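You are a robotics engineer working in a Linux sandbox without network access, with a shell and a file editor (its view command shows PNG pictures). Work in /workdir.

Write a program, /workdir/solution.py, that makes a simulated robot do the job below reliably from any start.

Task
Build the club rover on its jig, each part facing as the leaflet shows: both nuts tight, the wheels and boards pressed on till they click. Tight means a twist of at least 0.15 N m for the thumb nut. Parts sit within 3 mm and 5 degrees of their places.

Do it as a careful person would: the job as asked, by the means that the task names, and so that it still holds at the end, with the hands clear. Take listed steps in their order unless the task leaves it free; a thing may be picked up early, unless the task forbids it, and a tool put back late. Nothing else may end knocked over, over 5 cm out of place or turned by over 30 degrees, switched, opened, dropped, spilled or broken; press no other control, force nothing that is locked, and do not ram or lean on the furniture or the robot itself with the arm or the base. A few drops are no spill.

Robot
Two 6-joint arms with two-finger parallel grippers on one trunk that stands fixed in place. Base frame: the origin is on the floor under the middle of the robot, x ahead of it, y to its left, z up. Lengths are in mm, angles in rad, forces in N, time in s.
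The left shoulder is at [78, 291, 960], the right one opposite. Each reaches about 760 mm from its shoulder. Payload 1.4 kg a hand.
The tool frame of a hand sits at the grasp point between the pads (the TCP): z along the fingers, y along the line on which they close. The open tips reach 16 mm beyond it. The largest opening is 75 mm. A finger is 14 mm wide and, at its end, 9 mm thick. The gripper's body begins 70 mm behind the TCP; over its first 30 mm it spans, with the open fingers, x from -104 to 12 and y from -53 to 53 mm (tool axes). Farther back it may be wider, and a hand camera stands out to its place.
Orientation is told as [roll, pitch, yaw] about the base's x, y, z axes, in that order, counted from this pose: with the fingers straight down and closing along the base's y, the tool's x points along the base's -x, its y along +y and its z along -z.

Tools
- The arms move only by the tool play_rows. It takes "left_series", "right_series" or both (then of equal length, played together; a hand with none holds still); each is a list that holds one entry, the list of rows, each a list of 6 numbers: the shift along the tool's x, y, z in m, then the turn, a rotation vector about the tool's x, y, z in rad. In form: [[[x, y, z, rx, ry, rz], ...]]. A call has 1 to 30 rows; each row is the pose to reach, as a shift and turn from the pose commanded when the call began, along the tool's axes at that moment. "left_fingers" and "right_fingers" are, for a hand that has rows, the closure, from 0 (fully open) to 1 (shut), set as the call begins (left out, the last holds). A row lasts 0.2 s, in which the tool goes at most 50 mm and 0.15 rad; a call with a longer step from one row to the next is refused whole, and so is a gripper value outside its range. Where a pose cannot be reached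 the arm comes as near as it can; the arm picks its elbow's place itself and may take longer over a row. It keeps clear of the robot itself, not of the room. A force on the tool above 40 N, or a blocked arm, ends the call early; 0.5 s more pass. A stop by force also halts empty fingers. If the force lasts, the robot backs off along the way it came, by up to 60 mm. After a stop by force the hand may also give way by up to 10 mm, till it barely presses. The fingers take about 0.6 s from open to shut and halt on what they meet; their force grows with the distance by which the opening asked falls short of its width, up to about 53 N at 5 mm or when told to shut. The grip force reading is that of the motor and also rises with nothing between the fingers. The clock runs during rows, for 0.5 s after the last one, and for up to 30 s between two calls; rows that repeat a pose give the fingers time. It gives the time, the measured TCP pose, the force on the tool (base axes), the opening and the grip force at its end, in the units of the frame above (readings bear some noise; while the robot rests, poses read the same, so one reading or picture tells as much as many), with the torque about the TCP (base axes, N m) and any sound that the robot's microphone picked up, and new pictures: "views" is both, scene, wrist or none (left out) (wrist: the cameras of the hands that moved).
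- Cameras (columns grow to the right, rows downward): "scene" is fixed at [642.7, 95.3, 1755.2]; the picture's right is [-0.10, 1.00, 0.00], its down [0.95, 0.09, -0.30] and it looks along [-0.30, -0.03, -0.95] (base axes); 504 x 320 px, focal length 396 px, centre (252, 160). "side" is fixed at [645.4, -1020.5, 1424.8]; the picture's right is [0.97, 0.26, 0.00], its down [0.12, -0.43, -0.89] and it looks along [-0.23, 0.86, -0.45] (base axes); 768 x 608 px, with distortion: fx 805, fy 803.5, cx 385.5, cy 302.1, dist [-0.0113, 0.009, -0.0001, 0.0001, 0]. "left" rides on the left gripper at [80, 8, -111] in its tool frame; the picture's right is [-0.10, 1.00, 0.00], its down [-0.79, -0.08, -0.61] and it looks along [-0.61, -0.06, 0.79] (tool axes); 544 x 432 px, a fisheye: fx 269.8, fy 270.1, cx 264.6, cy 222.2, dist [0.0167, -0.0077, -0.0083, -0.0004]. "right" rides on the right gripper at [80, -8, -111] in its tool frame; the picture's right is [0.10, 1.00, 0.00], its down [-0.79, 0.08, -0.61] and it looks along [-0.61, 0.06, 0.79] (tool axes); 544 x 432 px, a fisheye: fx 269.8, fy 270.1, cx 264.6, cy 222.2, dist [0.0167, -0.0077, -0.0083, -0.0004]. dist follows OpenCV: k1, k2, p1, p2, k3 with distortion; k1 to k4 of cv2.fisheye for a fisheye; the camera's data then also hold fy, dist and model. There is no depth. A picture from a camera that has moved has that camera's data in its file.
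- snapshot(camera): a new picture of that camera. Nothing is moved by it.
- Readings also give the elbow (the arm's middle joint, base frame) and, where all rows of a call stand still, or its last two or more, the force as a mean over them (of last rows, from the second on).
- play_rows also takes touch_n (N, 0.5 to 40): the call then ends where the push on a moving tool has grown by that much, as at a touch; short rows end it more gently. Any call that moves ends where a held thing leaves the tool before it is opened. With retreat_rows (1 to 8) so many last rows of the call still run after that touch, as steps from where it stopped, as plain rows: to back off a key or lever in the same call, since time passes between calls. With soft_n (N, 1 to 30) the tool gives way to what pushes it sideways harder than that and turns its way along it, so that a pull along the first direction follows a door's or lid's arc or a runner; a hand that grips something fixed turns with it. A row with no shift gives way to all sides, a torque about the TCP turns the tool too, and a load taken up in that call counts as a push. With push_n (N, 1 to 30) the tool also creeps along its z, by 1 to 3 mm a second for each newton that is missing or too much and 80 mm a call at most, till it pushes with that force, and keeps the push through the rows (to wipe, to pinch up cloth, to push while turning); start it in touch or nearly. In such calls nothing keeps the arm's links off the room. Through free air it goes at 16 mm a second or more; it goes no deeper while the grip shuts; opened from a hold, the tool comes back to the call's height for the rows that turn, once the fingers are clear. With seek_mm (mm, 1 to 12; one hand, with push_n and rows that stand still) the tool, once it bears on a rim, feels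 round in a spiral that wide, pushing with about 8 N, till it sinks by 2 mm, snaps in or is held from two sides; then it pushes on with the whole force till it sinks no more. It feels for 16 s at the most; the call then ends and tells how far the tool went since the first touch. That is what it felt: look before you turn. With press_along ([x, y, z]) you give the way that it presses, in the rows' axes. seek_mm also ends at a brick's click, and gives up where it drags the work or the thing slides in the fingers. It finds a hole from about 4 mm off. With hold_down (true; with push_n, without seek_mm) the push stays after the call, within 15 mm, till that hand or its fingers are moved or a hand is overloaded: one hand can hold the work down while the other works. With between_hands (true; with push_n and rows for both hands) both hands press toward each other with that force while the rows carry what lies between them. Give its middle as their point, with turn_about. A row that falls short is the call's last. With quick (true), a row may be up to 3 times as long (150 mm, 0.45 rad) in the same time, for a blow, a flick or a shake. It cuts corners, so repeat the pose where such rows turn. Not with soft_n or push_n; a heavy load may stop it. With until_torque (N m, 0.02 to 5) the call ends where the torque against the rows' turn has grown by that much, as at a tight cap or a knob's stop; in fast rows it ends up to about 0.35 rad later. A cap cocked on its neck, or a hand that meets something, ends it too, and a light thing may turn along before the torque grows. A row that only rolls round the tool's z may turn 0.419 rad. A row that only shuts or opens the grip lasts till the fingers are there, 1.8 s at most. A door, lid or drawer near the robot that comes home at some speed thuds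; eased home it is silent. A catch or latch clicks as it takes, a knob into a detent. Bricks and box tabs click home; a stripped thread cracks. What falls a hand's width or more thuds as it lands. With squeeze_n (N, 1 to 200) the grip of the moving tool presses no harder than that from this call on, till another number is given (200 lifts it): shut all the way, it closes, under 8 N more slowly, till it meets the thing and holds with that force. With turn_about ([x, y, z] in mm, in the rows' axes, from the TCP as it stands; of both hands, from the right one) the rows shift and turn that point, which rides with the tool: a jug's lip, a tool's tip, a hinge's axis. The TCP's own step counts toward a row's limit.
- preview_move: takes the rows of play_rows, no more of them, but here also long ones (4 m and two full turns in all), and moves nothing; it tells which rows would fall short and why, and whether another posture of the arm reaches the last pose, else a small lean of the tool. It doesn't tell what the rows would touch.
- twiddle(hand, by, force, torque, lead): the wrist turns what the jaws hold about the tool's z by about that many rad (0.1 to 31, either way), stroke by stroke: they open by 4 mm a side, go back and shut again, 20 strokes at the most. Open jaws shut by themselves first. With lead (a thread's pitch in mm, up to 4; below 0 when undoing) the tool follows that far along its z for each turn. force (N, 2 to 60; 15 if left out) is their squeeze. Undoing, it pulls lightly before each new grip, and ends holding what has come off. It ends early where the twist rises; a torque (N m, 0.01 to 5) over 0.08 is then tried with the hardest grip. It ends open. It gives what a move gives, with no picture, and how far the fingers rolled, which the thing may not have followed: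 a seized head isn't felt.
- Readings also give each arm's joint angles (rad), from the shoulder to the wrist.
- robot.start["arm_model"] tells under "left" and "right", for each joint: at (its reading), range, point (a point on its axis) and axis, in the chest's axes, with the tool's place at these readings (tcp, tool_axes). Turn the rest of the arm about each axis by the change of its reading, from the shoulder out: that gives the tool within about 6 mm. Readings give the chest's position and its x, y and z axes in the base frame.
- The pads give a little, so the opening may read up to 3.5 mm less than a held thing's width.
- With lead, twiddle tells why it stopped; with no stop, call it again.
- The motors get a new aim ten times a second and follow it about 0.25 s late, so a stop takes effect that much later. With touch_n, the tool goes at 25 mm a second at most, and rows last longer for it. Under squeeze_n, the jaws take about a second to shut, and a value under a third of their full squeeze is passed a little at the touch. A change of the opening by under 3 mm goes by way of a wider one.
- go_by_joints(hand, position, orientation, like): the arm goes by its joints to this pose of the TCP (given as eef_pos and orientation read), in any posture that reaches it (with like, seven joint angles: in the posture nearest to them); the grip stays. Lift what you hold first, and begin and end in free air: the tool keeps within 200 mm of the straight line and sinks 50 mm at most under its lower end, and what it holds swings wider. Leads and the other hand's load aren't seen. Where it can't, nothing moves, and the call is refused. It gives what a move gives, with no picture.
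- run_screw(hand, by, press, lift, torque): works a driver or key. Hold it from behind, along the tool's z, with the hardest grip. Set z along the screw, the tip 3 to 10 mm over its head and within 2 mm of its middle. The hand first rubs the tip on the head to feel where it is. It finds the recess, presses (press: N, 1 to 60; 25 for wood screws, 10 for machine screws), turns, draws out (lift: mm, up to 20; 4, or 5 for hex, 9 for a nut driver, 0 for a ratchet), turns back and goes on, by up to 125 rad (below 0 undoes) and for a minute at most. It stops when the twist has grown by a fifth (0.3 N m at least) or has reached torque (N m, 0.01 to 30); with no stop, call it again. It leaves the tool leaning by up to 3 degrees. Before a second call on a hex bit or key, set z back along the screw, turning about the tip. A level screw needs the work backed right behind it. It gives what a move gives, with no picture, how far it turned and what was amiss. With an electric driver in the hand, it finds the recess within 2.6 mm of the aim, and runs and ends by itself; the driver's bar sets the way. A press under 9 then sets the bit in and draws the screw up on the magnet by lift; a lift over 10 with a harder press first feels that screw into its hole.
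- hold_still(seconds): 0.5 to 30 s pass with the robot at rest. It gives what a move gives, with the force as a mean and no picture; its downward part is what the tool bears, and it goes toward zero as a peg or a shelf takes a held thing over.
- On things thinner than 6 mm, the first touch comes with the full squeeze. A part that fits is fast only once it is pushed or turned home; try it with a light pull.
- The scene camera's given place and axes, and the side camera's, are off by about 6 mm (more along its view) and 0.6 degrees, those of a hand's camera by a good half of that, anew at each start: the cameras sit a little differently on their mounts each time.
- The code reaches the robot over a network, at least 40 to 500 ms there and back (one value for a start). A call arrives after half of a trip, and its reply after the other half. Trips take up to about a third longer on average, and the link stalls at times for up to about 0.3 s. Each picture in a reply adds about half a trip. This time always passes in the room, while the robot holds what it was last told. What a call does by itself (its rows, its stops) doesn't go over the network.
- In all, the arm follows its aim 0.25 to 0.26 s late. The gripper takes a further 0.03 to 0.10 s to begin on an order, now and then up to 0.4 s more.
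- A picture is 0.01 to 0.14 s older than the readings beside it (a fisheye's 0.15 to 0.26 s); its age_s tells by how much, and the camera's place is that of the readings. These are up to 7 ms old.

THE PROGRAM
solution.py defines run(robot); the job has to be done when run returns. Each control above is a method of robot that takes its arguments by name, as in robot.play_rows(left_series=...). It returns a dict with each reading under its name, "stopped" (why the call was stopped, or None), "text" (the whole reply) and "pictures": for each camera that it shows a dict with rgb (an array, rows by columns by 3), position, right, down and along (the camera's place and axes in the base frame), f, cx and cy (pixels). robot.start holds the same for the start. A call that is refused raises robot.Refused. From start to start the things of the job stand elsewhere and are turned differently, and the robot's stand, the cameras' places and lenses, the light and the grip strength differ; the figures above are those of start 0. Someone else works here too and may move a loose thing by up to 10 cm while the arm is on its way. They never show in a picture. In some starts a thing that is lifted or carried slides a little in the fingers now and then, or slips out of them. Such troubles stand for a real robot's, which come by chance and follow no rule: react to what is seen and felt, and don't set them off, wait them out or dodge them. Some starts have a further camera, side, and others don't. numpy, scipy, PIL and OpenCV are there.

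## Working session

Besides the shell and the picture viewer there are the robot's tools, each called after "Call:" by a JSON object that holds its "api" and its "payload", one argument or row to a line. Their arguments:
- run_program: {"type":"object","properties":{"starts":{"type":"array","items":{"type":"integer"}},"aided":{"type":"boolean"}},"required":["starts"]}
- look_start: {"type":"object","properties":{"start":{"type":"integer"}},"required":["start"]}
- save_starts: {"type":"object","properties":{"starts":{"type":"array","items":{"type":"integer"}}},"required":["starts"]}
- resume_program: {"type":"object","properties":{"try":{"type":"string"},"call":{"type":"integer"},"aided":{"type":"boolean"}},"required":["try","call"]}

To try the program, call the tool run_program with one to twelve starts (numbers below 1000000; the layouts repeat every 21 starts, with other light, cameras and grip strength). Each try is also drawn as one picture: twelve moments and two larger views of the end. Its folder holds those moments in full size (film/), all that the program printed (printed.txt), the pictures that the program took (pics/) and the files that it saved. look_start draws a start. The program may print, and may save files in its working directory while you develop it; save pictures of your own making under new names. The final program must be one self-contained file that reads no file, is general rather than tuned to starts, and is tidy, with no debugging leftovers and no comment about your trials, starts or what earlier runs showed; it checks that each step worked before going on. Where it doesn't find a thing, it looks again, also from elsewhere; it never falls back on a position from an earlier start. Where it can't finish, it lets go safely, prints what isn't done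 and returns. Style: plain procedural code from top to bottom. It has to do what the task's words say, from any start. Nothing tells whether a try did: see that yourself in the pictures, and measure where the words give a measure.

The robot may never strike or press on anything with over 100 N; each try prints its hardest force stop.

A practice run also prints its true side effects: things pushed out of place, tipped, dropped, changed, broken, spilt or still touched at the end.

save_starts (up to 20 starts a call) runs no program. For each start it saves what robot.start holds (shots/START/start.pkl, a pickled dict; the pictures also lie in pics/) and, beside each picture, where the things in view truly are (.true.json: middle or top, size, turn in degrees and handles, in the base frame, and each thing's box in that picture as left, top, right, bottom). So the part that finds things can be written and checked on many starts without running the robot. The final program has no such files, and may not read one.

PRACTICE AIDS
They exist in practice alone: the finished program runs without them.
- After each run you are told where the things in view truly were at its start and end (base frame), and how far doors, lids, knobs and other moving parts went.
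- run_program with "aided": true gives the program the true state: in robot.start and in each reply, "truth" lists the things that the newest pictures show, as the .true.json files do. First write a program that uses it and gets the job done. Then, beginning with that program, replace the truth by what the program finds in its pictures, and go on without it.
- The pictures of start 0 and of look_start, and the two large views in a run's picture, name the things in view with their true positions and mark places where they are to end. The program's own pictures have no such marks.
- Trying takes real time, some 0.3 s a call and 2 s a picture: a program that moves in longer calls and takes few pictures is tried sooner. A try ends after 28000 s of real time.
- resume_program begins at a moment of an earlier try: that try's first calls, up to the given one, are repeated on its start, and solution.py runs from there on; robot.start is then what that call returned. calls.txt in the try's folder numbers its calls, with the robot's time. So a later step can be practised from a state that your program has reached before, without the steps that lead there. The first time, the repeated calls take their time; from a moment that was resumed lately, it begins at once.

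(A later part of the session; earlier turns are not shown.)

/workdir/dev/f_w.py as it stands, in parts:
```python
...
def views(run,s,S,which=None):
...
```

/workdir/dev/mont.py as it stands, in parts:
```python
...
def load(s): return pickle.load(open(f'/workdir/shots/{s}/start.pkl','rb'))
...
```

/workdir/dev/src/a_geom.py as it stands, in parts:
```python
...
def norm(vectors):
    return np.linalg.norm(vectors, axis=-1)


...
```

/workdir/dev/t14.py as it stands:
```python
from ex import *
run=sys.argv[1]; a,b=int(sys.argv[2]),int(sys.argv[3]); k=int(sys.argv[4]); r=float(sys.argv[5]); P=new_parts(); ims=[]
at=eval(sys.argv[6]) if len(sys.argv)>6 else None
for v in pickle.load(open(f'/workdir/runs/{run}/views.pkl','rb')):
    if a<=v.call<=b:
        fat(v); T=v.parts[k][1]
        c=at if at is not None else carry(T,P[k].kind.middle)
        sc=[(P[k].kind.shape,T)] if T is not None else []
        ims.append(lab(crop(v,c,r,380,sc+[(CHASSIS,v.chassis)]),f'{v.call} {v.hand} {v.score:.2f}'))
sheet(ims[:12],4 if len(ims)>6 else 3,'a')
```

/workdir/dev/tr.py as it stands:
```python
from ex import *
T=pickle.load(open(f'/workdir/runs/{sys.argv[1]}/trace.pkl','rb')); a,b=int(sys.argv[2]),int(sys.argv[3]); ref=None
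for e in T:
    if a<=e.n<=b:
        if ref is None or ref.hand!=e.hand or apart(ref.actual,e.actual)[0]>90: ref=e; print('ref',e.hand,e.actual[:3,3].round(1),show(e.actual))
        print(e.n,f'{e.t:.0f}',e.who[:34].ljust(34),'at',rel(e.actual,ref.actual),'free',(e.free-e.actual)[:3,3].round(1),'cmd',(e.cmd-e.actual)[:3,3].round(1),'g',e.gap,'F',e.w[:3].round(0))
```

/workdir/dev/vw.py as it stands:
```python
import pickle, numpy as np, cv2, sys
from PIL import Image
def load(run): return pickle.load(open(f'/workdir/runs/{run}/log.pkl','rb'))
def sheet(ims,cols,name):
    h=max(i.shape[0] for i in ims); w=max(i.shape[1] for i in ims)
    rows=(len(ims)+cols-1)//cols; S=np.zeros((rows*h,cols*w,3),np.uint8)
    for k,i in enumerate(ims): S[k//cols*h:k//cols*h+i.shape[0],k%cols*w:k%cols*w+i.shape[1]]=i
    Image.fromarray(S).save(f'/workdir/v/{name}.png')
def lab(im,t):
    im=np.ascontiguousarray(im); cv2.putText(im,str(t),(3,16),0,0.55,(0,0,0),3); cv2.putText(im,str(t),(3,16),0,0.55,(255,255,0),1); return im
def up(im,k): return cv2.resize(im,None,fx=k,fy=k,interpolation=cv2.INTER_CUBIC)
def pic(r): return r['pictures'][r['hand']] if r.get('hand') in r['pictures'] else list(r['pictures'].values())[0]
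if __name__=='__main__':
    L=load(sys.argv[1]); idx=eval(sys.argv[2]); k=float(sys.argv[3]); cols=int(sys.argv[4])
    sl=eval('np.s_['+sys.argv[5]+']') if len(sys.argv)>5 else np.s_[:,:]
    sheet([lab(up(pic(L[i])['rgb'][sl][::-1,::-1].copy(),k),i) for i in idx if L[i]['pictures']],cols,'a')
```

```bash
cd /workdir/dev; export OMP_NUM_THREADS=1 OPENBLAS_NUM_THREADS=1; python3 tr.py 046_start237 424 445; python3 t14.py 046_start237 424 470 7 70; grep -E "^(MAT|TABLE|DECK)" -n src/*.py; sed -n 1,76p src/c_models.py
```

```text
ref right [165.6  65.  804.7] cY t15@-173
424 968 follow<glide<pick                  at [0. 0. 0. 0. 0. 0.] free [-2.8  0.3  4.5] cmd [-2.3  1.   4.5] g 54.4 F [ 1.  0. -2.]
ref left [-217.3 -572.2 1110.2] cY t30@-175
425 973 travel<park<way_to                 at [0. 0. 0. 0. 0. 0.] free [ 2.   1.5 -4.2] cmd [ 1.7 -0.3 -1.4] g 35.2 F [-4.  1.  5.]
ref right [ 91.7  69.  795.2] cY t21@-137
426 975 travel<travel_to<put_in            at [0. 0. 0. 0. 0. 0.] free [-3.9 -2.2 -4.1] cmd [-3.6 -1.5 -4.3] g 54.4 F [ 1. -1.  1.]
ref left [ -4.7 -25.2 958.5] cX t55@75
428 981 travel<look_from<watch             at [0. 0. 0. 0. 0. 0.] free [-0.8  3.8 -2.4] cmd [-0.3  2.8 -3.8] g 35.2 F [ 1. -1.  0.]
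ref right [ 87.2  68.9 794.7] cY t20@-135
430 984 creep<hover<feel_in                at [0. 0. 0. 0. 0. 0.] free [-4.5 -1.6 -4.8] cmd [-6.6 -2.6 -7.4] g 54.4 F [ 3. -1.  2.]
431 986 creep<hover<feel_in                at [-2.3 -0.6 -0.1 -0.   0.2  0. ] free [-2.2 -1.  -4.6] cmd [-6.2 -2.8 -9.4] g 54.4 F [1. 0. 3.]
432 987 creep<hover<feel_in                at [-2.6 -0.6 -0.1 -0.1  0.2 -0.1] free [-1.9 -1.  -4.6] cmd [ -6.9  -3.3 -11.4] g 54.4 F [1. 2. 5.]
433 989 creep<hover<feel_in                at [-2.6 -0.6 -0.4 -0.2  0.4 -0.2] free [-1.9 -1.  -4.4] cmd [ -7.7  -3.8 -13.3] g 54.4 F [-1.  3.  6.]
434 991 press<feel_in<put_in               at [-8.8 -1.5 -0.9 -0.4  0.7 -0.2] free [-12.3   1.5  -1. ] cmd [-19.   -1.9 -11.7] g 54.4 F [ 9. -1.  5.]
435 992 press<feel_in<put_in               at [-8.9 -1.5 -1.1 -0.4  0.8 -0.2] free [-10.2   1.2  -3.4] cmd [-16.8  -2.3 -14.2] g 54.4 F [5. 1. 7.]
436 994 press<feel_in<put_in               at [-9.1 -2.1 -1.2 -0.2  1.1 -0.3] free [-9.9 -0.6 -4.8] cmd [-16.4  -4.1 -15.5] g 54.4 F [2. 4. 8.]
437 996 press<feel_in<put_in               at [-9.  -1.8 -1.4 -0.2  1.1 -0.3] free [-10.    2.2  -7.3] cmd [-16.5  -1.3 -18. ] g 54.4 F [3. 2. 8.]
438 997 press<feel_in<put_in               at [-8.7 -1.5 -1.1 -0.3  0.9 -0.3] free [-10.3   4.1  -4.9] cmd [-16.9   0.6 -15.7] g 54.4 F [ 7. -2.  8.]
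439 999 press<feel_in<put_in               at [-9.1 -2.  -1.1 -0.1  1.3 -0.3] free [-10.   -1.9  -6.2] cmd [-16.5  -5.4 -16.9] g 54.4 F [1. 3. 9.]
440 1001 creep<put_in<move_part             at [-7.  -1.5 -0.7  0.2  2.5  0.1] free [ 6.5 -0.2 -4. ] cmd [  0.   -3.4 -14.8] g 54.4 F [-1.  1.  6.]
443 1005 creep<hover<feel_in                at [-6.7 -0.5 -0.6  0.1  2.4 -0.1] free [ 2.9 -0.5 -4.2] cmd [ -0.7  -3.9 -16.8] g 54.4 F [-1.  2.  8.]
444 1006 creep<hover<feel_in                at [-7.4 -1.2 -1.   0.1  2.1 -0. ] free [ 3.6  0.2 -3.8] cmd [  1.4  -3.4 -18.3] g 54.4 F [ 0. -0.  9.]
445 1008 creep<hover<feel_in                at [-7.5 -1.1 -0.8 -0.2  2.   0. ] free [ 3.7  0.1 -3.9] cmd [  3.2  -3.4 -20.1] g 54.4 F [0. 1. 8.]
src/c_models.py:5:TABLE, MAT, DECK = 740.0, 750.0, 773.6


# ---------------------------------------------------------------- the bench, the chassis and the gripper

TABLE, MAT, DECK = 740.0, 750.0, 773.6
SIDES = (-1, 1)
STUD = (27.3, 56.15)
STUD_TOP, SOCKET_TOP = DECK + 40.3, DECK + 8.4
BATTERY_BAY, MOTOR_BAY = (0.0, 47.75), (46.55, 46.2)
CONTROLLER_SOCKET, SONAR_SOCKET, LINE_SOCKET = (18.16, -20.8), (0.0, -59.1), (0.0, -80.3)


def frame(paint, x, y, z, wall):
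    return [box(paint, (x[0], x[0] + wall), y, z), box(paint, (x[1] - wall, x[1]), y, z),
            box(paint, (x[0] + wall, x[1] - wall), (y[0], y[0] + wall), z),
            box(paint, (x[0] + wall, x[1] - wall), (y[1] - wall, y[1]), z)]


def socket(x, y, width, length):
    return [box("socket", about(x, width), about(y, length), (DECK, SOCKET_TOP)),
            box("slot", about(x, width - 4.9), about(y, length - 4.9), (SOCKET_TOP, SOCKET_TOP + 0.02))]


def chassis_solids():
    walls = (DECK, DECK + 5.5)
    solids = [box("blue", 120, 172, (DECK - 1.8, DECK))]
    solids += frame("white", (-19, 19), about(BATTERY_BAY[1], 64.3), walls, 2.37)
    solids += socket(*SONAR_SOCKET, 15.9, 7.3) + socket(*LINE_SOCKET, 26.05, 7.3)
    for side in SIDES:
        stud = (side * STUD[0], STUD[1])
        solids += frame("white", about(side * MOTOR_BAY[0], 24.9), about(MOTOR_BAY[1], 71.35), walls, 2.37)
        solids += socket(side * CONTROLLER_SOCKET[0], CONTROLLER_SOCKET[1], 7.3, 44.05)
        solids += [rod("stud", 2, stud, (DECK, 7.6), (DECK + 22.4, 7.6), sides=12),
                   rod("steel", 2, stud, (DECK + 22.4, 4.7), (STUD_TOP, 4.7), sides=12)]
    return solids


def bench_solids():
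    """The table, both work boards and the wooden blocks that are fixed to the green one."""
    block = 765.5
    solids = [box("table", 1240, (-204.3, 620), (TABLE - 30, TABLE)),
              box("wood", 720, (-164.9, 144.9), (TABLE, MAT - 0.02)), box("mat", 712.5, (-161.1, 141.1), (MAT - 1, MAT)),
              box("wood", (366.2, 606), (65.9, 486), (TABLE, MAT - 0.02)), box("navy", (370, 602), (69.7, 482), (MAT - 1, MAT)),
              box("paper", (-346.2, -245.5), (-159.3, -144.8), (MAT, MAT + 0.2)),
              box("wood", about(260.4, 89), (-79.6, 99.8), (MAT, block))]
    for x, y, width, length in ((242.2, 61.2, 2.6, 41.3), (278.6, 61.2, 2.6, 41.3), (260.4, -9.5, 10.8, 2.6), (260.4, -71.7, 20.8, 2.6)):
        solids.append(box("slot", about(x, width), about(y, length), (block, block + 0.02)))
    for side in SIDES:
        solids += [box("wood", about(side * 64.85, 7.5), (-49.8, -15.4), (MAT, 772.7)),
                   box("wood", about(side * 47.8, 14.4), (87, 92.3), (MAT, 772.3)),
                   box("wood", about(side * 48.7, 12.3), (-93.5, -88.2), (MAT, 772.7)),
                   box("wood", about(side * 48, 14.8), 172, (MAT, 771.6)),
                   box("wood", about(side * 160.8, 29.4), about(65.5, 58.2), (MAT, 760.2)),
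                   box("wood", about(-260.8 + side * 35.1, 7.4), about(-80, 39.4), (MAT, 757.8))]
    return solids


def finger_solids(gap):
    """Both fingers in the tool's frame. Each section: z, x from and to, thickness at both of these."""
    sections = ((15.5, -4.6, 5.8, 2.7, 2.7), (6.3, -13.6, 6.1, 3.4, 4.3), (-12, -26.8, 6.3, 4, 7.3), (-38.4, -60, 6.3, 4, 18.3))
    solids = []
    for side in SIDES:
        rings = [[(x, side * (gap / 2 + y), z) for x, y in ((back, 0), (front, 0), (front, thick), (back, thin))]
                 for z, back, front, thin, thick in sections]
        solids += [loft("grey", near, far) for near, far in zip(rings, rings[1:])]
    return solids


def gripper(gap):
    bases = [box("grey", (-97, 7), about(side * (gap / 2 + 11), 24), (-62, -38.4)) for side in SIDES]
    return model(finger_solids(gap) + bases + [box("grey", (-104, 12), 130, (-111, -62))], 20)


BENCH = model(bench_solids(), 3)
CHASSIS = model(chassis_solids(), 2)
SETTING = model(BENCH.solids + CHASSIS.solids, 3)
```

View /workdir/v/a.png

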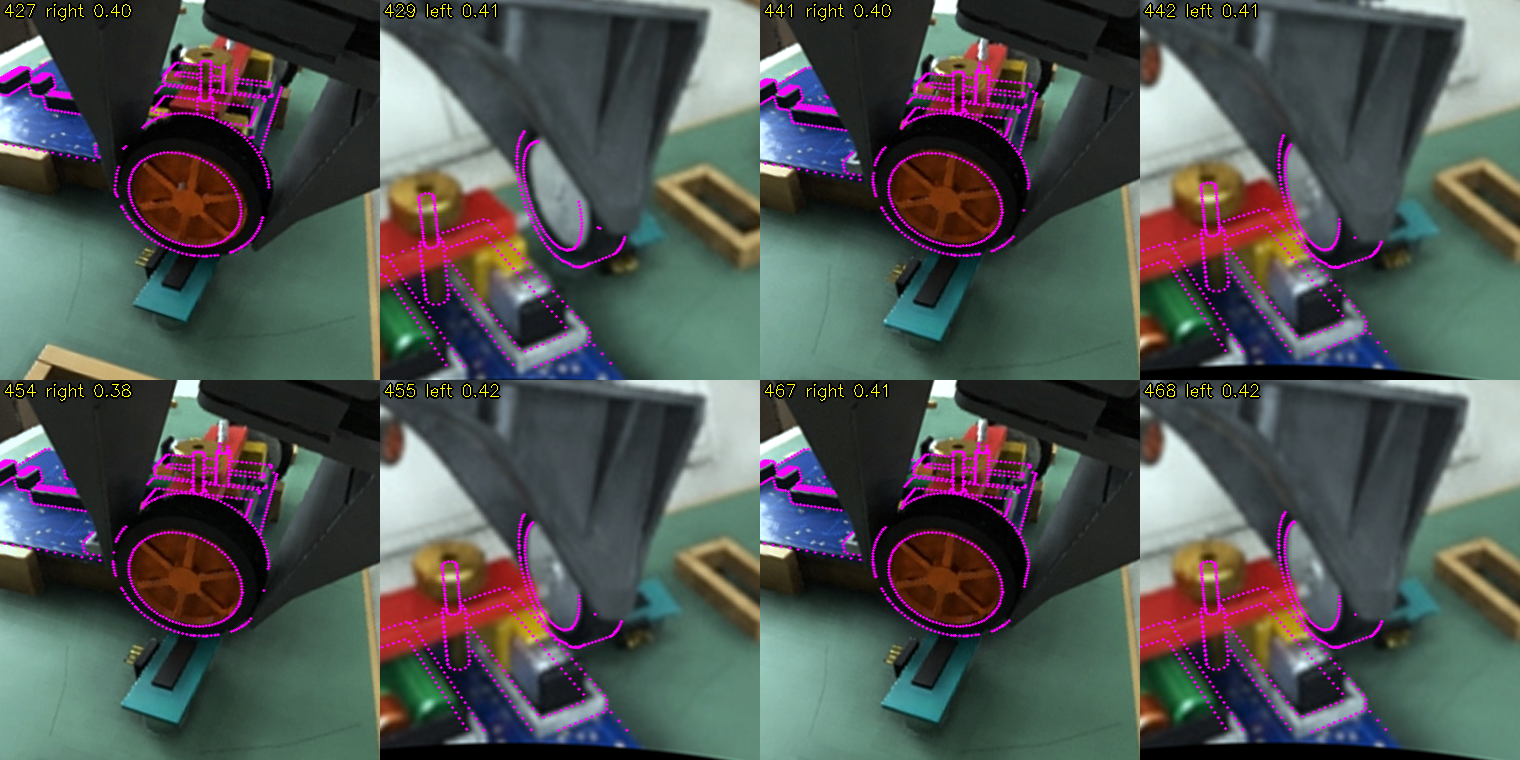

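```bash
cd /workdir/dev; export OMP_NUM_THREADS=1 OPENBLAS_NUM_THREADS=1; ls /workdir/runs/046_start237/; cat dv.py; cat > t33.py <<'E'
from ex import *
V=pickle.load(open(f'/workdir/runs/{sys.argv[1]}/views.pkl','rb')); last={}
for v in V:
    for k,(n,T) in enumerate(v.parts):
        if k in eval(sys.argv[2]):
            p=None if T is None else T[:3,3].round()
            if k not in last or (p is None)!=(last[k] is None) or (p is not None and norm(p-last[k])>4): print(v.call,n,p); last[k]=p
E
python3 t33.py 046_start237 "[10]"
```

```text
calls.txt
ck_0.pkl
ck_1.pkl
ck_10.pkl
ck_11.pkl
ck_2.pkl
ck_3.pkl
ck_4.pkl
ck_5.pkl
ck_6.pkl
ck_7.pkl
ck_8.pkl
ck_9.pkl
ck_E.pkl
film
film.png
log.txt
pics
printed.txt
solution.py
trace.pkl
views.pkl
# dev helpers on top of lib
from lib import *
import pickle, sys
from vw import sheet, lab, up, load
from tab import things, frame
np.set_printoptions(precision=2,suppress=True,linewidth=170)
def board(s):
    o,a,R=frame(things(s%21)); a=np.round(a/(np.pi/4))*np.pi/4
    return shift(np.round(o))@turn(2,a)
def truth(s,name):
    B=board(s); out=[]
    for t in things(s):
        if t['name']==name: out.append((carry(inverse(B),np.array(t['centre'],float)),np.radians(t['yaw'])-np.arctan2(B[1,0],B[0,0]),t['tilt']))
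    return sorted(out,key=lambda o:o[0][0])
def crop(v,p,r,k=400,scene=(),only=None,gain=1.15):
    P=carry(inverse(v.pose),np.asarray(p,float)); D=norm(P); d=P/D; x=unit(np.cross(d,v.pose[2,:3])); y=np.cross(d,x)
    g=np.linspace(-r,r,k); X,Y=np.meshgrid(g,g); u=project(v,P+X[...,None]*x+Y[...,None]*y).astype(np.float32)
    im=np.clip(cv2.remap(v.rgb,u,None,cv2.INTER_CUBIC)*v.gain*gain,0,255).astype(np.uint8); scene=list(scene)
    for j,(S,T) in enumerate(scene):
        if only is not None and j not in only: continue
        R=rays(v,outline(v,S,T,scene[:j]+scene[j+1:]+v.near)[1]); R=R[R@d>.2]; R=R*(D/(R@d))[:,None]
        for a,b in zip(R@x,R@y): cv2.circle(im,(int((a+r)/(2*r)*(k-1)*8),int((b+r)/(2*r)*(k-1)*8)),7,(255,0,255),-1,cv2.LINE_AA,3)
    return im
def full(v,scene=(),k=1,only=None):
    im=np.clip(v.rgb*v.gain,0,255).astype(np.uint8); im=up(im,k); scene=list(scene)
    for j,(S,T) in enumerate(scene):
        if only is not None and j not in only: continue
        for u in outline(v,S,T,scene[:j]+scene[j+1:]+v.near)[1]: cv2.circle(im,tuple(np.round(((u+.5)*k-.5)*8).astype(int)),5,(255,0,255),-1,cv2.LINE_AA,3)
    return im[::-1,::-1].copy() if v.fisheye else im
def refine(build,par,free,obs,reaches=(4,3,2,2),spread=(3,3,3,.03,.03,.03),step=1.5,psig=2.):
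    """obs: Record(view,T,g,others)"""
    par=dict(par); p0=np.array([par[k] for k in free]); h=np.array([.1,.1,.1,.001,.001,.001]); steps=[from_step(e) for e in np.diag(h)]
    groups=sorted({o.g for o in obs}); nf=len(free); B=lambda p:build(Record(**p))
    for reach in reaches:
        S=model(B(par),step); seen=[edge_candidates(o.view,S,o.T,o.others,reach) for o in obs]
        dS=[(model(B({**par,k:par[k]+.05}),step,S.counts).points-S.points)/.05 for k in free]; pts=S.points.copy()
        for sigma in np.geomspace(reach*0.6,0.5,5):
            N=nf+6*len(groups); H=np.diag(np.r_[np.full(nf,1/psig**2),np.tile(1/np.array(spread)**2,len(groups))]); b=np.zeros(N); b[:nf]=(p0-[par[k] for k in free])/psig**2; rs=[];ws=[]
            for o,(i,u,n,pos,power) in zip(obs,seen):
                v=o.view; A=inverse(v.pose)@o.T; X=pts[i]; u0=project(v,carry(A,X)); g=groups.index(o.g)
                J=np.stack([((project(v,carry(A,X+d[i]*.05))-u0)*n).sum(1)/.05 for d in dS]+[((project(v,carry(A@e,X))-u0)*n).sum(1)/hh for e,hh in zip(steps,h)],1)
                r,w=pull_of_edges(((u0-u)*n).sum(1),pos,power,sigma); rs.append(r);ws.append(w); w=w/sigma**2; ix=np.r_[np.arange(nf),nf+6*g+np.arange(6)]
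                H[np.ix_(ix,ix)]+=J.T@(J*w[:,None]); b[ix]+=J.T@(w*r)
            x=np.linalg.solve(H,b)
            for k,d,e in zip(free,dS,x): par[k]+=e; pts+=d*e
            for o in obs: g=groups.index(o.g); o.T=o.T@from_step(x[nf+6*g:nf+6*g+6])
    sd=np.sqrt(np.diag(np.linalg.inv(H))); rs,ws=np.concatenate(rs),np.concatenate(ws)
    print('rms',np.sqrt((ws*rs**2).sum()/ws.sum()).round(2),'inl',ws.mean().round(2),', '.join(f'{k}={par[k]:.1f}'+(f'(±{s:.1f})' if s>.25 else '') for k,s in zip(free,sd)))
    return par
def colours(obs,S):
    acc={}; names=list(PAINTS)
    for o in obs:
        v=o.view; c=project(v,carry(inverse(v.pose)@o.T,S.corners)); lo,hi=np.maximum(c.min(0),0).astype(int),np.minimum(c.max(0),[543,431]).astype(int)
        if (hi<=lo+2).any(): continue
        U=np.stack(np.meshgrid(np.arange(lo[0],hi[0]),np.arange(lo[1],hi[1])),-1)
        _,paint,thing,_=cast([(S,o.T)]+o.others+v.near,v.pose,rays(v,U.reshape(-1,2))); paint=np.where((thing==0)&in_picture(v,U.reshape(-1,2)),paint,-1).reshape(U.shape[:2]).astype(np.float32)
        ok=(cv2.erode(paint,np.ones((3,3)))==cv2.dilate(paint,np.ones((3,3))))
        for p in np.unique(paint[ok]):
            if p>=0: acc.setdefault(names[int(p)],[]).append(v.image[lo[1]:hi[1],lo[0]:hi[0]][ok&(paint==p)])
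    for k,a in acc.items():
        a=np.concatenate(a); t=tone(a); print(k,len(a),np.median(a,0).round().astype(int),'sd',(1.48*np.median(abs(t-np.median(t,0)),0)).round(1),end='; ')
    print()
def oldviews():
    V=pickle.load(open('/workdir/dev/V.pkl','rb')); out={}
    for run,vs in V.items():
        for (i,h),p in vs.items():
            v=new_view(p,shift(0,0,-1)@p['pose']); set_gain(v,p['gain']*[82/80,118/120,1.01]); v.hand=h; v.gap=p['gap']; v.score=p['score']; out[run[:3]+run[9:],i,h[0]]=v
    return out
def newviews(f='V2.pkl'):
    V=pickle.load(open('/workdir/dev/'+f,'rb'))
    for v in V.values(): set_gain(v,v.gain)
    return {k:v for k,v in V.items() if v.sure}
6 sonar None
32 sonar [103.  72. 762.]
750 sonar [129.  72. 763.]
758 sonar [ 199. -120.  784.]
765 sonar [ 200. -121.  763.]
775 sonar [-25. -44. 850.]
791 sonar [  1. -60. 815.]
800 sonar [  2. -59. 801.]
802 sonar [ -1. -61. 805.]
826 sonar [ -1. -60. 797.]
```

```bash
cd /workdir/dev; cat src/i_search.py
```

```text
# ---------------------------------------------------------------- searching the bench

SIGHTS = unit(np.array([np.cos(np.arange(200) * 2.39996), np.sin(np.arange(200) * 2.39996), np.tan(np.arcsin(np.linspace(-0.995, 0.995, 200)))]).T)
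TONE_CORNER, TONE_STEP, TONE_CELLS, STRAY_SHARE = np.array([-6, -6, 9.2]), 0.2, (72, 56, 29), 1e-5
GLOSS = {"green": 1, "maroon": 1, "teal": 1, "blue": 1, "cell": 0.6, "copper": 0.5, "red": 0.3, "yellow": 0.3, "orange": 0.2, "black": 0.15}
UNKNOWN = model([box("paper", 470, (192, 560), (TABLE, TABLE + 0.1)), box("paper", (-700, -395), (70, 560), (TABLE, TABLE + 0.1)),
                 box("paper", (405, 700), (75, 560), (MAT, MAT + 0.1))], 50)


def view_of(job, target, earlier=()):
    """A close picture of a point, if possible from another side than the earlier ones. None if no hand can get one."""
    options = []
    for arm in job.arms.values():
        q, sights, fars = viewpoints(job, arm, target, (170, 200, 240, 290, 350, 430))
        cost = fars / 110 + 2 * np.maximum(sights[:, 2] + 0.65, 0) + 0.25 * norm(q - arm.q)
        for view in earlier:
            cost += 6 * np.maximum(sights @ unit(target - view.pose[:3, 3]) - 0.7, 0)
        options += [(cost[index], arm, q[index]) for index in np.argsort(cost)[:24:4]]
    for _, arm, q in sorted(options, key=lambda option: option[0]):
        view = look_from(job, arm, q)
        if view is not None and view.sure:
            return view
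    return None


def survey(job, points):
    """Pictures from the hands that show each of these points well, and twice if that can be done."""
    options = []
    for arm in job.arms.values():
        q = np.concatenate([viewpoints(job, arm, point, (250, 310, 390, 480))[0] for point in points[::len(points) // 14 + 1]])
        options += [(arm, row) for row in q[::len(q) // 1500 + 1]]
    cameras = np.concatenate([true_tool(job, arm, np.reshape([q for a, q in options if a is arm], (-1, 6))) @ mount_pose(arm)
                              for arm in job.arms.values()])
    local = carry(inverse(cameras), points)
    across, down = np.arctan2(local[..., 0], local[..., 2]), np.arctan2(local[..., 1], np.hypot(local[..., 0], local[..., 2]))
    steep = np.minimum((cameras[:, None, 2, 3] - MAT) / norm(local) / 0.7, 1)
    worth = (np.hypot(across, down) < 0.82) * (down < -0.15) * (down > -0.62) * steep * np.minimum(330 / norm(local), 1) ** 2
    wanted, chosen, views = np.ones(len(points)), [], []
    while len(chosen) < 14 and (worth @ wanted).max() > 0.016 * len(points) + 0.5:
        best = (worth @ wanted).argmax()
        chosen.append(options[best])
        wanted *= 1 - 0.75 * worth[best]
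        worth *= np.minimum(norm(cameras[:, :3, 3] - cameras[best, :3, 3]) / 120, 1)[:, None]
    while chosen:
        arm, q = chosen.pop(np.argmin([norm(q - arm.q) + 100 * (arm.hand == "right") for arm, q in chosen]))
        views.append(look_from(job, arm, q))
    return [view for view in views if view is not None and view.sure]


def bench_points(middle=(0, 0), radius=1000):
    """Points just above the bench, where a loose part may lie."""
    points = np.mgrid[-420:421:30, -190:171:30, MAT + 10:MAT + 11].reshape(3, -1).T
    return points[norm(points[:, :2] - middle[:2]) < radius]


def find_leaflet(job, views):
    """Finds where the leaflet stands by the pictures on it, which are darker than the paper round them."""
    middles = np.array([(-153, 222), (-50, 215), (50, 132), (168, 142), (-140, 45), (-28, 52), (128, 50)])
    ring = turn(2, np.arange(10) * np.pi / 5)[:, :2, 0]
    flat = (middles[:, None] + np.array([16, 46])[:, None, None, None] * ring).reshape(-1, 2)
    points = carry(shift(0, 0, TABLE) @ turn(0, np.radians(59.5)), np.c_[flat, np.zeros(len(flat))])
    poses = np.array([shift(x, y, 0) @ turn(2, np.radians(yaw)) for x in range(-120, 121, 5) for y in range(160, 206, 5) for yaw in range(-12, 13, 2)])
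    total = np.zeros(len(poses))
    for view in views:
        pixels = project(view, carry(inverse(view.pose) @ poses, points))
        inner, outer = np.split(np.where(in_picture(view, pixels), np.log(sample(view.image, pixels).sum(-1) + 60), np.nan), 2, 1)
        total += np.nan_to_num(np.clip(outer - inner, -0.6, 0.6)).mean(1)
    print("leaflet", poses[total.argmax()][:2, 3], round(np.degrees(poses[total.argmax()][1, 0])), total.max().round(2), np.median(total).round(2))  #dbg
    if total.max() > 0.5 + max(np.median(total), 0):
        job.leaflet = [poses[total.argmax()]]


def tone_cells(tones):
    cells = np.clip((tones - TONE_CORNER) / TONE_STEP, 0, np.array(TONE_CELLS) - 1).astype(int)
    return np.ravel_multi_index(np.moveaxis(cells, -1, 0), TONE_CELLS)


@lru_cache(None)
def tone_shares():
    """How often each paint shows in each cell of tones under changing light, shade and gloss. The last row: anything at all."""
    random, count, shares = np.random.default_rng(0), 20000, []
    for name, (*colour, spread) in PAINTS.items():
        light = np.exp(random.normal(0, 0.13 * spread ** 2, count)) * np.minimum(random.uniform(0.3, 2.2, count), 1)
        gloss = GLOSS.get(name, 0.02) * 260 * random.random(count) ** 6
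        cells = tone_cells(tone(np.minimum(np.outer(light, colour) + gloss[:, None], 255)))
        counts = np.bincount(cells, minlength=np.prod(TONE_CELLS)).reshape(TONE_CELLS) / count
        shares.append(sum(share * gaussian_filter(counts, width / TONE_STEP) for share, width in ((0.7, 0.2), (0.3, 0.5))).ravel())
    return np.float32(shares + [np.mean(shares, 0) + 2 * STRAY_SHARE])


def backdrop(job, view, ways, others):
    """Along a 2-D array of rays: the cells of the picture's tones, how well known things explain them, and how far these are."""
    pixels = project(view, ways)
    cells = tone_cells(tone(sample(view.image, pixels)))
    depth, paint, thing, _ = cast([(UNKNOWN, EYE), (job.setting, EYE)] + others + view.near, view.pose, ways.reshape(-1, 3))
    depth, paint = np.where(thing == 0, 1e4, depth).reshape(cells.shape), np.where(thing == 0, -1, paint).reshape(cells.shape)
    explained = np.max([cv2.dilate(np.uint8(paint == index), np.ones((3, 3))) * tone_shares()[index, cells] for index in np.unique(paint)], 0)
    return cells, explained, np.where(in_picture(view, pixels), depth, 0)


def evidence(cells, explained, paint):
    """Log of the odds that pixels show a paint rather than what is known to be there."""
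    return np.clip(np.log((tone_shares()[paint, cells] + STRAY_SHARE) / (explained + STRAY_SHARE)), -2, 3)


def cluttered(points):
    """Whether points lie among the tools and leads beside the mat."""
    return (np.abs(points[..., 0]) > 410) & (points[..., 1] > 55)


def likely_spots(job, kind, views, others, count):
    """Points just above the bench where the pictures show most of a part's telling colours."""
    grid = np.moveaxis(np.mgrid[-480:481:4, -196:241:4], 0, -1)
    floor = height_map(job, job.parts)[0][grid[..., 1] - MAP_CORNER[1], grid[..., 0] - MAP_CORNER[0]]
    points = np.dstack([grid, np.minimum(floor, DECK) + 10])
    total, weights = 0, 0.3
    for view in views:
        local = carry(inverse(view.pose), points)
        cells, explained, depth = backdrop(job, view, unit(local), others)
        weight = (depth > norm(local) - 15) * np.minimum(300 / norm(local), 1.5) ** 3
        odds = np.max([evidence(cells, explained + 0.5 * tone_shares()[-1, cells], PAINT_INDEX[paint]) for paint in kind.telling], 0)
        total, weights = total + weight * np.maximum(odds, 0) ** 2, weights + weight
    heat, spots = cv2.GaussianBlur(total / weights, (0, 0), kind.radius / 10) * np.where(cluttered(grid), 0.05, 1), []
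    job.heat = heat.copy()  #dbg
    while len(spots) < count and (not spots or heat.max() > 0.15 * spots[0][1]):
        spots.append((points[np.unravel_index(heat.argmax(), heat.shape)], heat.max()))
        heat[norm(grid - spots[-1][0][:2]) < 1.3 * kind.radius + 10] = 0
    return [spot for spot, _ in spots]


def appearances(kind):
    """For each direction of sight: evenly spread points on the part as it looks from there, their paints, and its area."""
    if kind.looks is None:
        points, paints, areas = [], [], []
        grid = np.mgrid[-1.3:1.3:44j, -1.3:1.3:44j, 60:61].reshape(3, -1).T
        for sight in SIGHTS:
            axes = Rotation.align_vectors([sight], [UP])[0].as_matrix()
            eye = pose_of(axes, kind.middle - 60 * kind.radius * sight)
            depth, paint, thing, _ = cast([(kind.shape, EYE)], eye, unit(grid))
            seen = np.flatnonzero(thing == 0)
            chosen = seen[(np.arange(110) * 0.618034 % 1 * len(seen)).astype(int)]
            points.append(carry(eye, unit(grid)[chosen] * depth[chosen, None]))
            paints.append(paint[chosen])
            areas.append(len(seen) * (kind.radius * 2.6 / 43) ** 2)
        kind.looks = np.float32(points), np.array(paints), np.array(areas)
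    return kind.looks


def patch_about(job, view, kind, spot, others):
    """The evidence for each of a part's paints round a spot, as a pinhole camera aimed there would see it: a pixel a mm."""
    toward = carry(inverse(view.pose), spot)
    far, half = norm(toward), int(1.3 * kind.radius + 25)
    aim = pose_of(Rotation.align_vectors([toward], [UP])[0].as_matrix(), (0, 0, 0))
    ways = np.moveaxis(np.mgrid[-half:half + 1, -half:half + 1], 0, -1)
    ways = unit(np.dstack([ways, np.full(ways.shape[:2], far)]))
    cells, explained, depth = backdrop(job, view, carry(aim, ways), others)
    odds = np.zeros((len(PAINTS),) + depth.shape, np.float32)
    for paint in {solid.paint for solid in kind.shape.solids}:
        odds[paint] = evidence(cells, explained, paint)
    middle = depth[half - 12:half + 13, half - 12:half + 13]
    return Record(view=view, pose=view.pose @ aim, far=far, half=half, odds=odds, depth=depth * ways[..., 2],
                  worth=(middle > far - 30).mean() / far)


def colour_score(kind, patches, poses):
    """The evidence for a part at each of these poses, as an area."""
    points, paints, areas = appearances(kind)
    total = 0
    for patch in patches:
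        local = np.float32(inverse(patch.pose) @ poses)
        look_ = (local[:, 2, :3] @ SIGHTS.T).argmax(1)
        seen = carry(local, points[look_])
        cells = np.clip(seen[..., :2] * (patch.far / seen[..., 2:]) + patch.half + 0.5, 0, 2 * patch.half).astype(np.int32)
        odds = patch.odds[paints[look_], cells[..., 0], cells[..., 1]] * (seen[..., 2] < patch.depth[cells[..., 0], cells[..., 1]] + 3)
        total = total + odds.mean(1) * areas[look_] * patch.worth
    return total / sum(patch.worth for patch in patches)


def differences(kind, pose, poses):
    """How far a part's outline would have to move from one pose to each of the others."""
    middles = norm(carry(poses, kind.middle[None])[:, 0] - carry(pose, kind.middle))
    cosines = (np.einsum("tij,nij->tn", (pose @ kind.turns)[:, :3, :3], poses[:, :3, :3]).max(0) - 1) / 2
    return middles + kind.radius * np.arccos(np.clip(cosines, -1, 1))


def distinct_best(kind, poses, scores, count, spacing):
    chosen, scores = [], scores.copy()
    while len(chosen) < count and scores.max() > -np.inf:
        chosen.append(scores.argmax())
        scores[differences(kind, poses[chosen[-1]], poses) < spacing * kind.radius] = -np.inf
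    return poses[chosen]


def search_pose(job, part, views, spot, others):
    """The pose near a spot in which a part explains the pictures best, with the fit's quality. None if the spot isn't seen."""
    kind, random = part.kind, np.random.default_rng(0)
    views = sorted(views, key=lambda view: norm(view.pose[:3, 3] - spot))
    views = [view for view in views if in_picture(view, project(view, carry(inverse(view.pose), spot)))][:6]
    patches = sorted((patch_about(job, view, kind, spot, others) for view in views), key=lambda patch: -patch.worth)[:4]
    patches = [patch for patch in patches if patch.worth > 1e-3]
    if not patches:
        return None
    lying = np.array([turn(2, yaw) @ rest.pose for rest in kind.rests for yaw in np.radians(np.arange(0, 360, 15))])
    poses = np.tile(EYE, (5000, 1, 1))
    poses[:, :3, :3] = Rotation.random(len(poses), random_state=1).as_matrix()
    poses[:2500, :3, :3] = lying[np.arange(2500) % len(lying), :3, :3]
    poses[:, :3, 3] = spot + random.normal(0, 2 + kind.radius / 6, (len(poses), 3)) - poses[:, :3, :3] @ kind.middle
    poses[:, 2, 3] -= clearance(height_map(job, job.parts)[0], poses, kind.shape.corners[::2])
    poses = distinct_best(kind, poses, colour_score(kind, patches, poses), 32, 0.5)
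    for size in np.geomspace(1, 0.15, 12):
        nudges = np.tile(EYE, (len(poses), int(900 / len(poses)), 1, 1))
        steps = random.normal(0, size, nudges[:, 1:].shape[:2] + (6,)) * (3, 3, 3, 0.16, 0.16, 0.16)
        nudges[:, 1:, :3, :3] = Rotation.from_rotvec(steps[..., 3:].reshape(-1, 3)).as_matrix().reshape(steps.shape[:2] + (3, 3))
        nudges[:, 1:, :3, 3] = steps[..., :3]
        tried = poses[:, None] @ shift(kind.middle) @ nudges @ shift(-kind.middle)
        scores = colour_score(kind, patches, tried.reshape(-1, 4, 4)).reshape(tried.shape[:2])
        poses = distinct_best(kind, tried[np.arange(len(tried)), scores.argmax(1)], scores.max(1), max(4, int(0.8 * len(tried))), 0.4)
    scene, fits = [(job.setting, EYE)] + others, []
    for pose in poses:
        found = fit_edges(kind.shape, pose, [patch.view for patch in patches], scene, (3, 3, 3, 0.15, 0.15, 0.15), (4, 2), shift(kind.middle))
        found.colour = colour_score(kind, patches, found.pose[None])[0] / appearances(kind)[2].mean()
        found.quality, found.views = found.score * max(found.colour, 0), [patch.view for patch in patches]
        fits.append(found)
    job.fits = fits  #dbg
    best = max(fits, key=lambda found: found.quality)
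    rivals = [found.quality for found in fits if differences(kind, best.pose, found.pose[None])[0] > 0.5 * kind.radius]
    best.lead = best.quality / max(rivals + [0.01])
    return best


def presence(job, part, pose, view):
    """How well one picture shows a part at a pose: the share of it that is in sight, of its outline that is found, and its colours' evidence."""
    kind = part.kind
    patch = patch_about(job, view, kind, carry(pose, kind.middle), known_parts(job, part))
    patch.worth = 1
    edges = fit_edges(kind.shape, pose, [view], surroundings(job, part), (0.5, 0.5, 0.5, 0.01, 0.01, 0.01), (2,), shift(kind.middle))
    colour = colour_score(kind, [patch], pose[None])[0]
    patch.odds[:] = 1
    in_sight = colour_score(kind, [patch], pose[None])[0]
    patch.depth[:] = np.inf
    return in_sight / colour_score(kind, [patch], pose[None])[0], edges.score, colour / (in_sight + 1)


def convincing(found):
    return found is not None and (found.score > 0.33 and found.colour > 0.6 or found.score > 0.43 and found.colour > 0.3)


def look_closely(job, part, spot, views):
    """Takes close pictures of a spot from several sides, until they show the part there or show that it isn't."""
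    close, found = [], None
    for count in range(4):
        close += [view for view in [view_of(job, spot, close)] if view is not None]
        if count:
            found = search_pose(job, part, close + views, spot, known_parts(job, part))
            print(" closely", part.name, spot.round(), found and np.round([found.score, found.colour, found.lead], 2))  #dbg
            if found is None or found.quality < 0.1 * count or (convincing(found) and found.lead > 1.15):
                break
            spot = carry(found.pose, part.kind.middle)
    return found


def note_place(job, part, found):
    part.pose = refit_lying(job, part, found.pose, found.views, (3, 2)).pose
    part.views, part.spot = found.views, carry(part.pose, part.kind.middle)
    part.plain = found.lead > 1.3 and found.quality > 0.55 and (part.kind in (WHEEL, CLAMP) or laid_flat(job, part, part.pose) is not None)


def find_part(job, part, views):
    """Looks for a part in these pictures, and has a closer look where they leave doubt. Tells whether it was found."""
    others, doubtful = known_parts(job, part), []
    for spot in likely_spots(job, part.kind, views, others, 3):
        found = search_pose(job, part, views, spot, others)
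        convincing(found) or print(" find", part.name, spot.round(), found and np.round([found.score, found.colour, found.lead], 2))  #dbg
        if convincing(found):
            note_place(job, part, found)
            return True
        doubtful.append(spot)
    for spot in doubtful:
        found = look_closely(job, part, spot, views)
        if convincing(found):
            note_place(job, part, found)
            return True
    return False


def find_parts(job, views):
    """Finds the parts that have no pose. Of two alike, the one that lies farther left is to go on the left."""
    for kind in (MOTOR, CLAMP, BATTERY, LINE_SENSOR, WHEEL, CONTROLLER, SONAR, NUT):
        missing = [part for part in job.parts if part.kind is kind and part.pose is None]
        if all([find_part(job, part, views) for part in missing]) and len(missing) == 2 and missing[0].spot[0] > missing[1].spot[0]:
            first, second = [{key: vars(part)[key] for key in ("pose", "views", "spot", "plain")} for part in missing]
            vars(missing[0]).update(second)
            vars(missing[1]).update(first)


def locate(job, part):
    """Makes sure of how a loose part lies. If it isn't where it was, it is sought round about, then on the whole bench."""
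    if part.pose is not None and part.plain:
        return
    for radius in (0, 140, 1000, 1000)[0 if part.spot is not None else 2:]:
        if radius:
            part.pose = None
            views = survey(job, bench_points(UP if part.spot is None else part.spot, radius))
            if not find_part(job, part, views):
                continue
        found = look_closely(job, part, part.spot, part.views)
        if convincing(found):
            return note_place(job, part, found)
    part.pose = None
    raise Trouble(f"the {part.name} is nowhere to be seen")


def lose_sight_of(part):
    """What was known about a part's pose no longer holds."""
    part.views, part.plain = [], False
    if part.pose is not None:
        part.spot = carry(part.pose, part.kind.middle)
```

```bash
cd /workdir/dev; export OMP_NUM_THREADS=1 OPENBLAS_NUM_THREADS=1; grep CKPT /workdir/runs/046_start246/log.txt; grep -A32 '## right wheel right 56 cY t9' /workdir/runs/046_start246/log.txt | cut -c1-380 | head -36; cat pl.py; cat mkposes.py | head -40
```

```text
CKPT 0 30 t 65.9
CKPT E 30 t 65.9
CKPT 1 59 t 159.5
CKPT 2 130 t 310.2
CKPT 3 152 t 358.9
CKPT 4 206 t 484.2
CKPT 5 318 t 799.2
CKPT 6 517 t 1307.6
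CKPT 7 541 t 1348.2
CKPT 8 727 t 1703.4
CKPT 9 784 t 1825.2
CKPT 10 811 t 1884.8
CKPT 11 871 t 2021.4
## right wheel right 56 cY t9@119 cZ t45@90 2.7 t 1393.1
 refit 0.74 [1.   0.79 2.23] True [ 0.1 -0.1  0.1  0.  -0.   0.1] close [-0.3  0.1 -0.3] gap 54.7 56
 grip 0.71 173 [-0.5  0.3  0.8  0.1  1.1 -0.2]
 watch 310 0.0 [ 0.6  0.3 -0.7] grip 0.66 370 [ 0.2 -1.2  1.   0.3  0.1 -0.2]
  hover [ 9.5 -1.5 -4.3 -0.3  0.2  0.1]  [1.7 0.9 0. ]  True
  push 2.0 [ 1.1  1.2 -0.2]  push 3.5 [-0.1  1.6  0.2]  push 5.0 [-1.3  1.7  1. ]  push 7.0 [-2.9  2.4  1.4]
 [anew 0.31 0.47 383 [-1.84  3.41  2.73 -0.01 -0.    0.02]] [anew 0.3 0.31 1289 [-2.79  2.   -0.11  0.    0.    0.  ]] grip 0.44 331 [-1.5  1.8  1.6 -0.7  2.3 -0.4]
 [anew 0.31 0.31 1283 [-1.75  1.42 -0.2   0.    0.    0.  ]] grip 0.59 371 [-2.   0.8  1.8 -0.4 -1.5 -0.4]
  hover [11.8  1.   2.8  0.1 -0.6 -0.2]  [8.9 2.1 1.5]  [9.  1.9 1.4]  [8.8 0.6 1.9]  [8.7 0.5 0.7]  [8.6 0.1 3.1]  False
 [anew 0.31 0.31 1280 [-1.61  1.59  0.11  0.    0.    0.  ]] grip 0.5 353 [ 1.2 -0.7 -1.3  0.4  0.4  0.1]
  hover [ 9.1 -2.1 -2.6 -0.3  0.3  0.1]  [ 6.  -1.8 -0.8]  [ 6.1 -2.2 -0.4]  [ 6.4 -2.1 -0.2]  [6.4 0.9 0.2]  [6.5 0.3 2.5]  False
 [anew 0.31 0.31 1278 [-1.83  1.22 -0.02  0.    0.    0.  ]] grip 0.54 369 [ 0.6 -0.4 -0.6  0.2  0.4  0.6]
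  hover [10.1  0.4  0.4  0.   0.   0.2]  [ 5.5 -1.4 -6.6]  [ 5.8 -1.4 -6.1]  [ 5.8 -2.6 -5.5]  [ 5.7 -1.8 -4.2]  [ 5.5 -0.9 -2.4]  False
 [anew 0.31 0.31 1287 [-1.59  1.19 -0.27  0.    0.    0.  ]] grip 0.56 325 [ 0.4  0.2 -0.8 -0.2 -0.8 -0.4]
  hover [ 8.5  1.3  0.1  0.1 -0.1  0.1]  [ 4.9 -1.8 -5.6]  [ 4.9 -1.6 -4.5]  [ 4.8 -2.2 -4. ]  [ 4.7 -1.  -0.8]  [ 4.9 -0.5  0.7]  False
 [anew 0.31 0.31 1277 [-1.69  1.15 -0.11  0.    0.    0.  ]] grip 0.59 356 [ 0.  -0.1 -0.2  0.1 -0.4  0.2]
  hover [11.  -0.7 -0.7  0.   0.1 -0. ]  [ 4.7 -0.1 -3.6]  [ 4.9  0.2 -2.7]  [ 4.8 -0.5 -2.2]  [ 4.9 -0.9  0.6]  [5.1 2.3 0.7]  False
 [anew 0.31 0.31 1276 [-0.98  0.65 -0.07  0.    0.    0.  ]] grip 0.62 357 [-0.2  0.1  0.  -0.1 -0.2 -0.2]
  hover [ 8.  -3.1 -6.2 -0.3  0.4 -0.1]  [ 5.1 -3.7 -3.5]  [ 5.2 -0.3  3.9]  [5.3 0.6 3.3]  [5.3 0.3 2.3]  [5.1 1.7 1.4]  False
 grip 0.65 394 [ 0.2 -0.3 -0.1  0.   0.3  0.6]
  hover [10.6  2.7 -0.6  0.  -0.1  0.1]  [ 4.  -0.1 -6.1]  [ 4.6 -0.2 -4.6]  [ 4.7 -1.7 -4.4]  [ 4.4 -0.9 -2.6]  [ 4.6 -0.9 -2.2]  False
the right wheel does not go in; trying again
 grip 0.73 225 [ 0.6  0.1 -1.  -0.1 -0.7  0.3]
 closely right wheel [-120. -100.  778.] [0.73 1.72 8.49]
## right wheel right 56 cY t6@90 cZ t45@91 2.9 t 1634.7
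 refit 0.67 [1.   0.79 2.09] True [ 0.3  0.1 -0.5 -0.  -0.  -0.1] close [-0.   0.4 -0.4] gap 54.7 56
 grip 0.7 166 [ 4.7  0.3  1.6 -0.1  1.2  0.1]
 watch 310 0.3 [ 0.8 -0.3 -0.5] grip 0.68 323 [ 0.8 -0.9 -0.4  0.1 -0.1  0.2]
  hover [ 9.3 -1.6 -3.4 -0.5  0.4  0.1]  [ 3.5 -1.4 -3.5]  [ 3.7 -1.7 -2.3]  [ 3.7 -1.7 -1.9]  [3.7 5.3 7.2]  [3.7 4.5 4.8]  True
  push 2.0 [1.8 0.7 2.4] >> 721 ['heard: snap']   push 3.5 [-5.4  1.1  0.9] snap
 END 0.76 [0.1 0.7 2.6] chassis [ 0.5 -1.   0.6] ['snap']
CKPT 8 727 t 1703.4
 closely controller [ 168. -169.  756.] [0.5  2.47 2.41]
from ex import *
import glob,time
RUN={int(d.split('start')[1])%21:d.split('/')[-1] for d in sorted(glob.glob('/workdir/runs/039_*')+glob.glob('/workdir/runs/040_*'))}
LEAF=pickle.load(open('/workdir/dev/leaf.pkl','rb'))
def job_for(s):
    job=restore(None,RUN[s],'L') if s in RUN else restore(None,{2:'037_start2',7:'038_start7',12:'038_start12'}[s],'0')
    job.leaflet=LEAF.get(s,job.leaflet)
    for a in job.arms.values(): a.q=REST[a.hand].copy(); a.aim=tool_pose(a.hand,a.q)
    return job
def desc(m):
    if m is None: return 'NONE'

    if m.true: return f'{m.cost:.1f} LOOSE {m.arm.hand[0].upper()}{m.width:.0f}/{m.true.width:.0f} {show(m.start@m.grasp)} {apart(m.grasp,m.true.grasp)[1]:.0f}deg'
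    o=f"{getattr(m,'cost',0):.1f} {m.arm.hand[0].upper()}{m.width:.0f} {show(m.start@m.grasp)}"
    if not hasattr(m,'goal'): return o+' LIFT'
    return o+f'>{show(m.goal@m.grasp)}'+(' OVER '+desc(m.taker) if getattr(m,'taker',None) else '' if m.final else ' LAY')
if __name__=='__main__':
  ks=eval(sys.argv[1])
  for s in eval(sys.argv[2]):
    job=job_for(s)
    for k,p in enumerate(job.parts):
        if k in ks and p.pose is not None:
            t=time.time(); m=plan_move(job,p) or plan_fetch(job,p)
            if m is None or m.cost>5 or len(ks)<4: print(s,k,p.name,desc(m),f'{time.time()-t:.0f}s',flush=True)
        p.pose=p.home
from t9 import *
import glob
OUT={}
def nominal(s):
    job=restore(None,'038_start7','0'); job.jig=board(s); job.chassis=EYE; job.setting=SETTING
    for a in job.arms.values(): a.errors=a.errors*0; a.q=REST[a.hand].copy(); a.aim=tool_pose(a.hand,a.q)
    for p in job.parts: p.views=[]
    return job
if __name__=='__main__':
  for s in range(21):
    if glob.glob(f'/workdir/runs/032_start{105+s}'): P=posed(105+s)
    else:
        V=pickle.load(open(f'/workdir/runs/034_start{s}/views.pkl','rb')); P=[None]*11
        for k in range(11):
            c=truth(s,NAMES[new_parts()[k].kind.name])[max(new_parts()[k].side,0)][0]
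            for v in V:
                T=v.parts[k][1]
                if T is not None and norm(carry(T,new_parts()[k].kind.middle)-c)<5: P[k]=T
    job=nominal(s); out=[]; line=''
    for p in job.parts: p.pose=None
    for p,T in zip(job.parts,P):
        c,_,tilt=truth(s,NAMES[p.kind.name])[max(p.side,0)][0:3]
        if T is None: line+=f' {p.name}:MISSING'; out.append(None); continue
        d=c-carry(T,p.kind.middle); T=shift(d[0],d[1],0)@T; F=laid_flat(job,p,T)
        if F is not None: T=F
        else: T=shift(0,0,d[2]-0.3)@T
        t=np.degrees(np.arccos(abs(T[2,2])))
        if F is None and p.kind not in (WHEEL,CLAMP) or norm(d)>3: line+=f' {p.name}:{"flat" if F is not None else "lean"} d{norm(d):.0f} t{t:.0f}/{tilt}'
        out.append(T)
    OUT[s]=out; print(s,line,flush=True)
  pickle.dump(OUT,open('poses.pkl','wb'))
```

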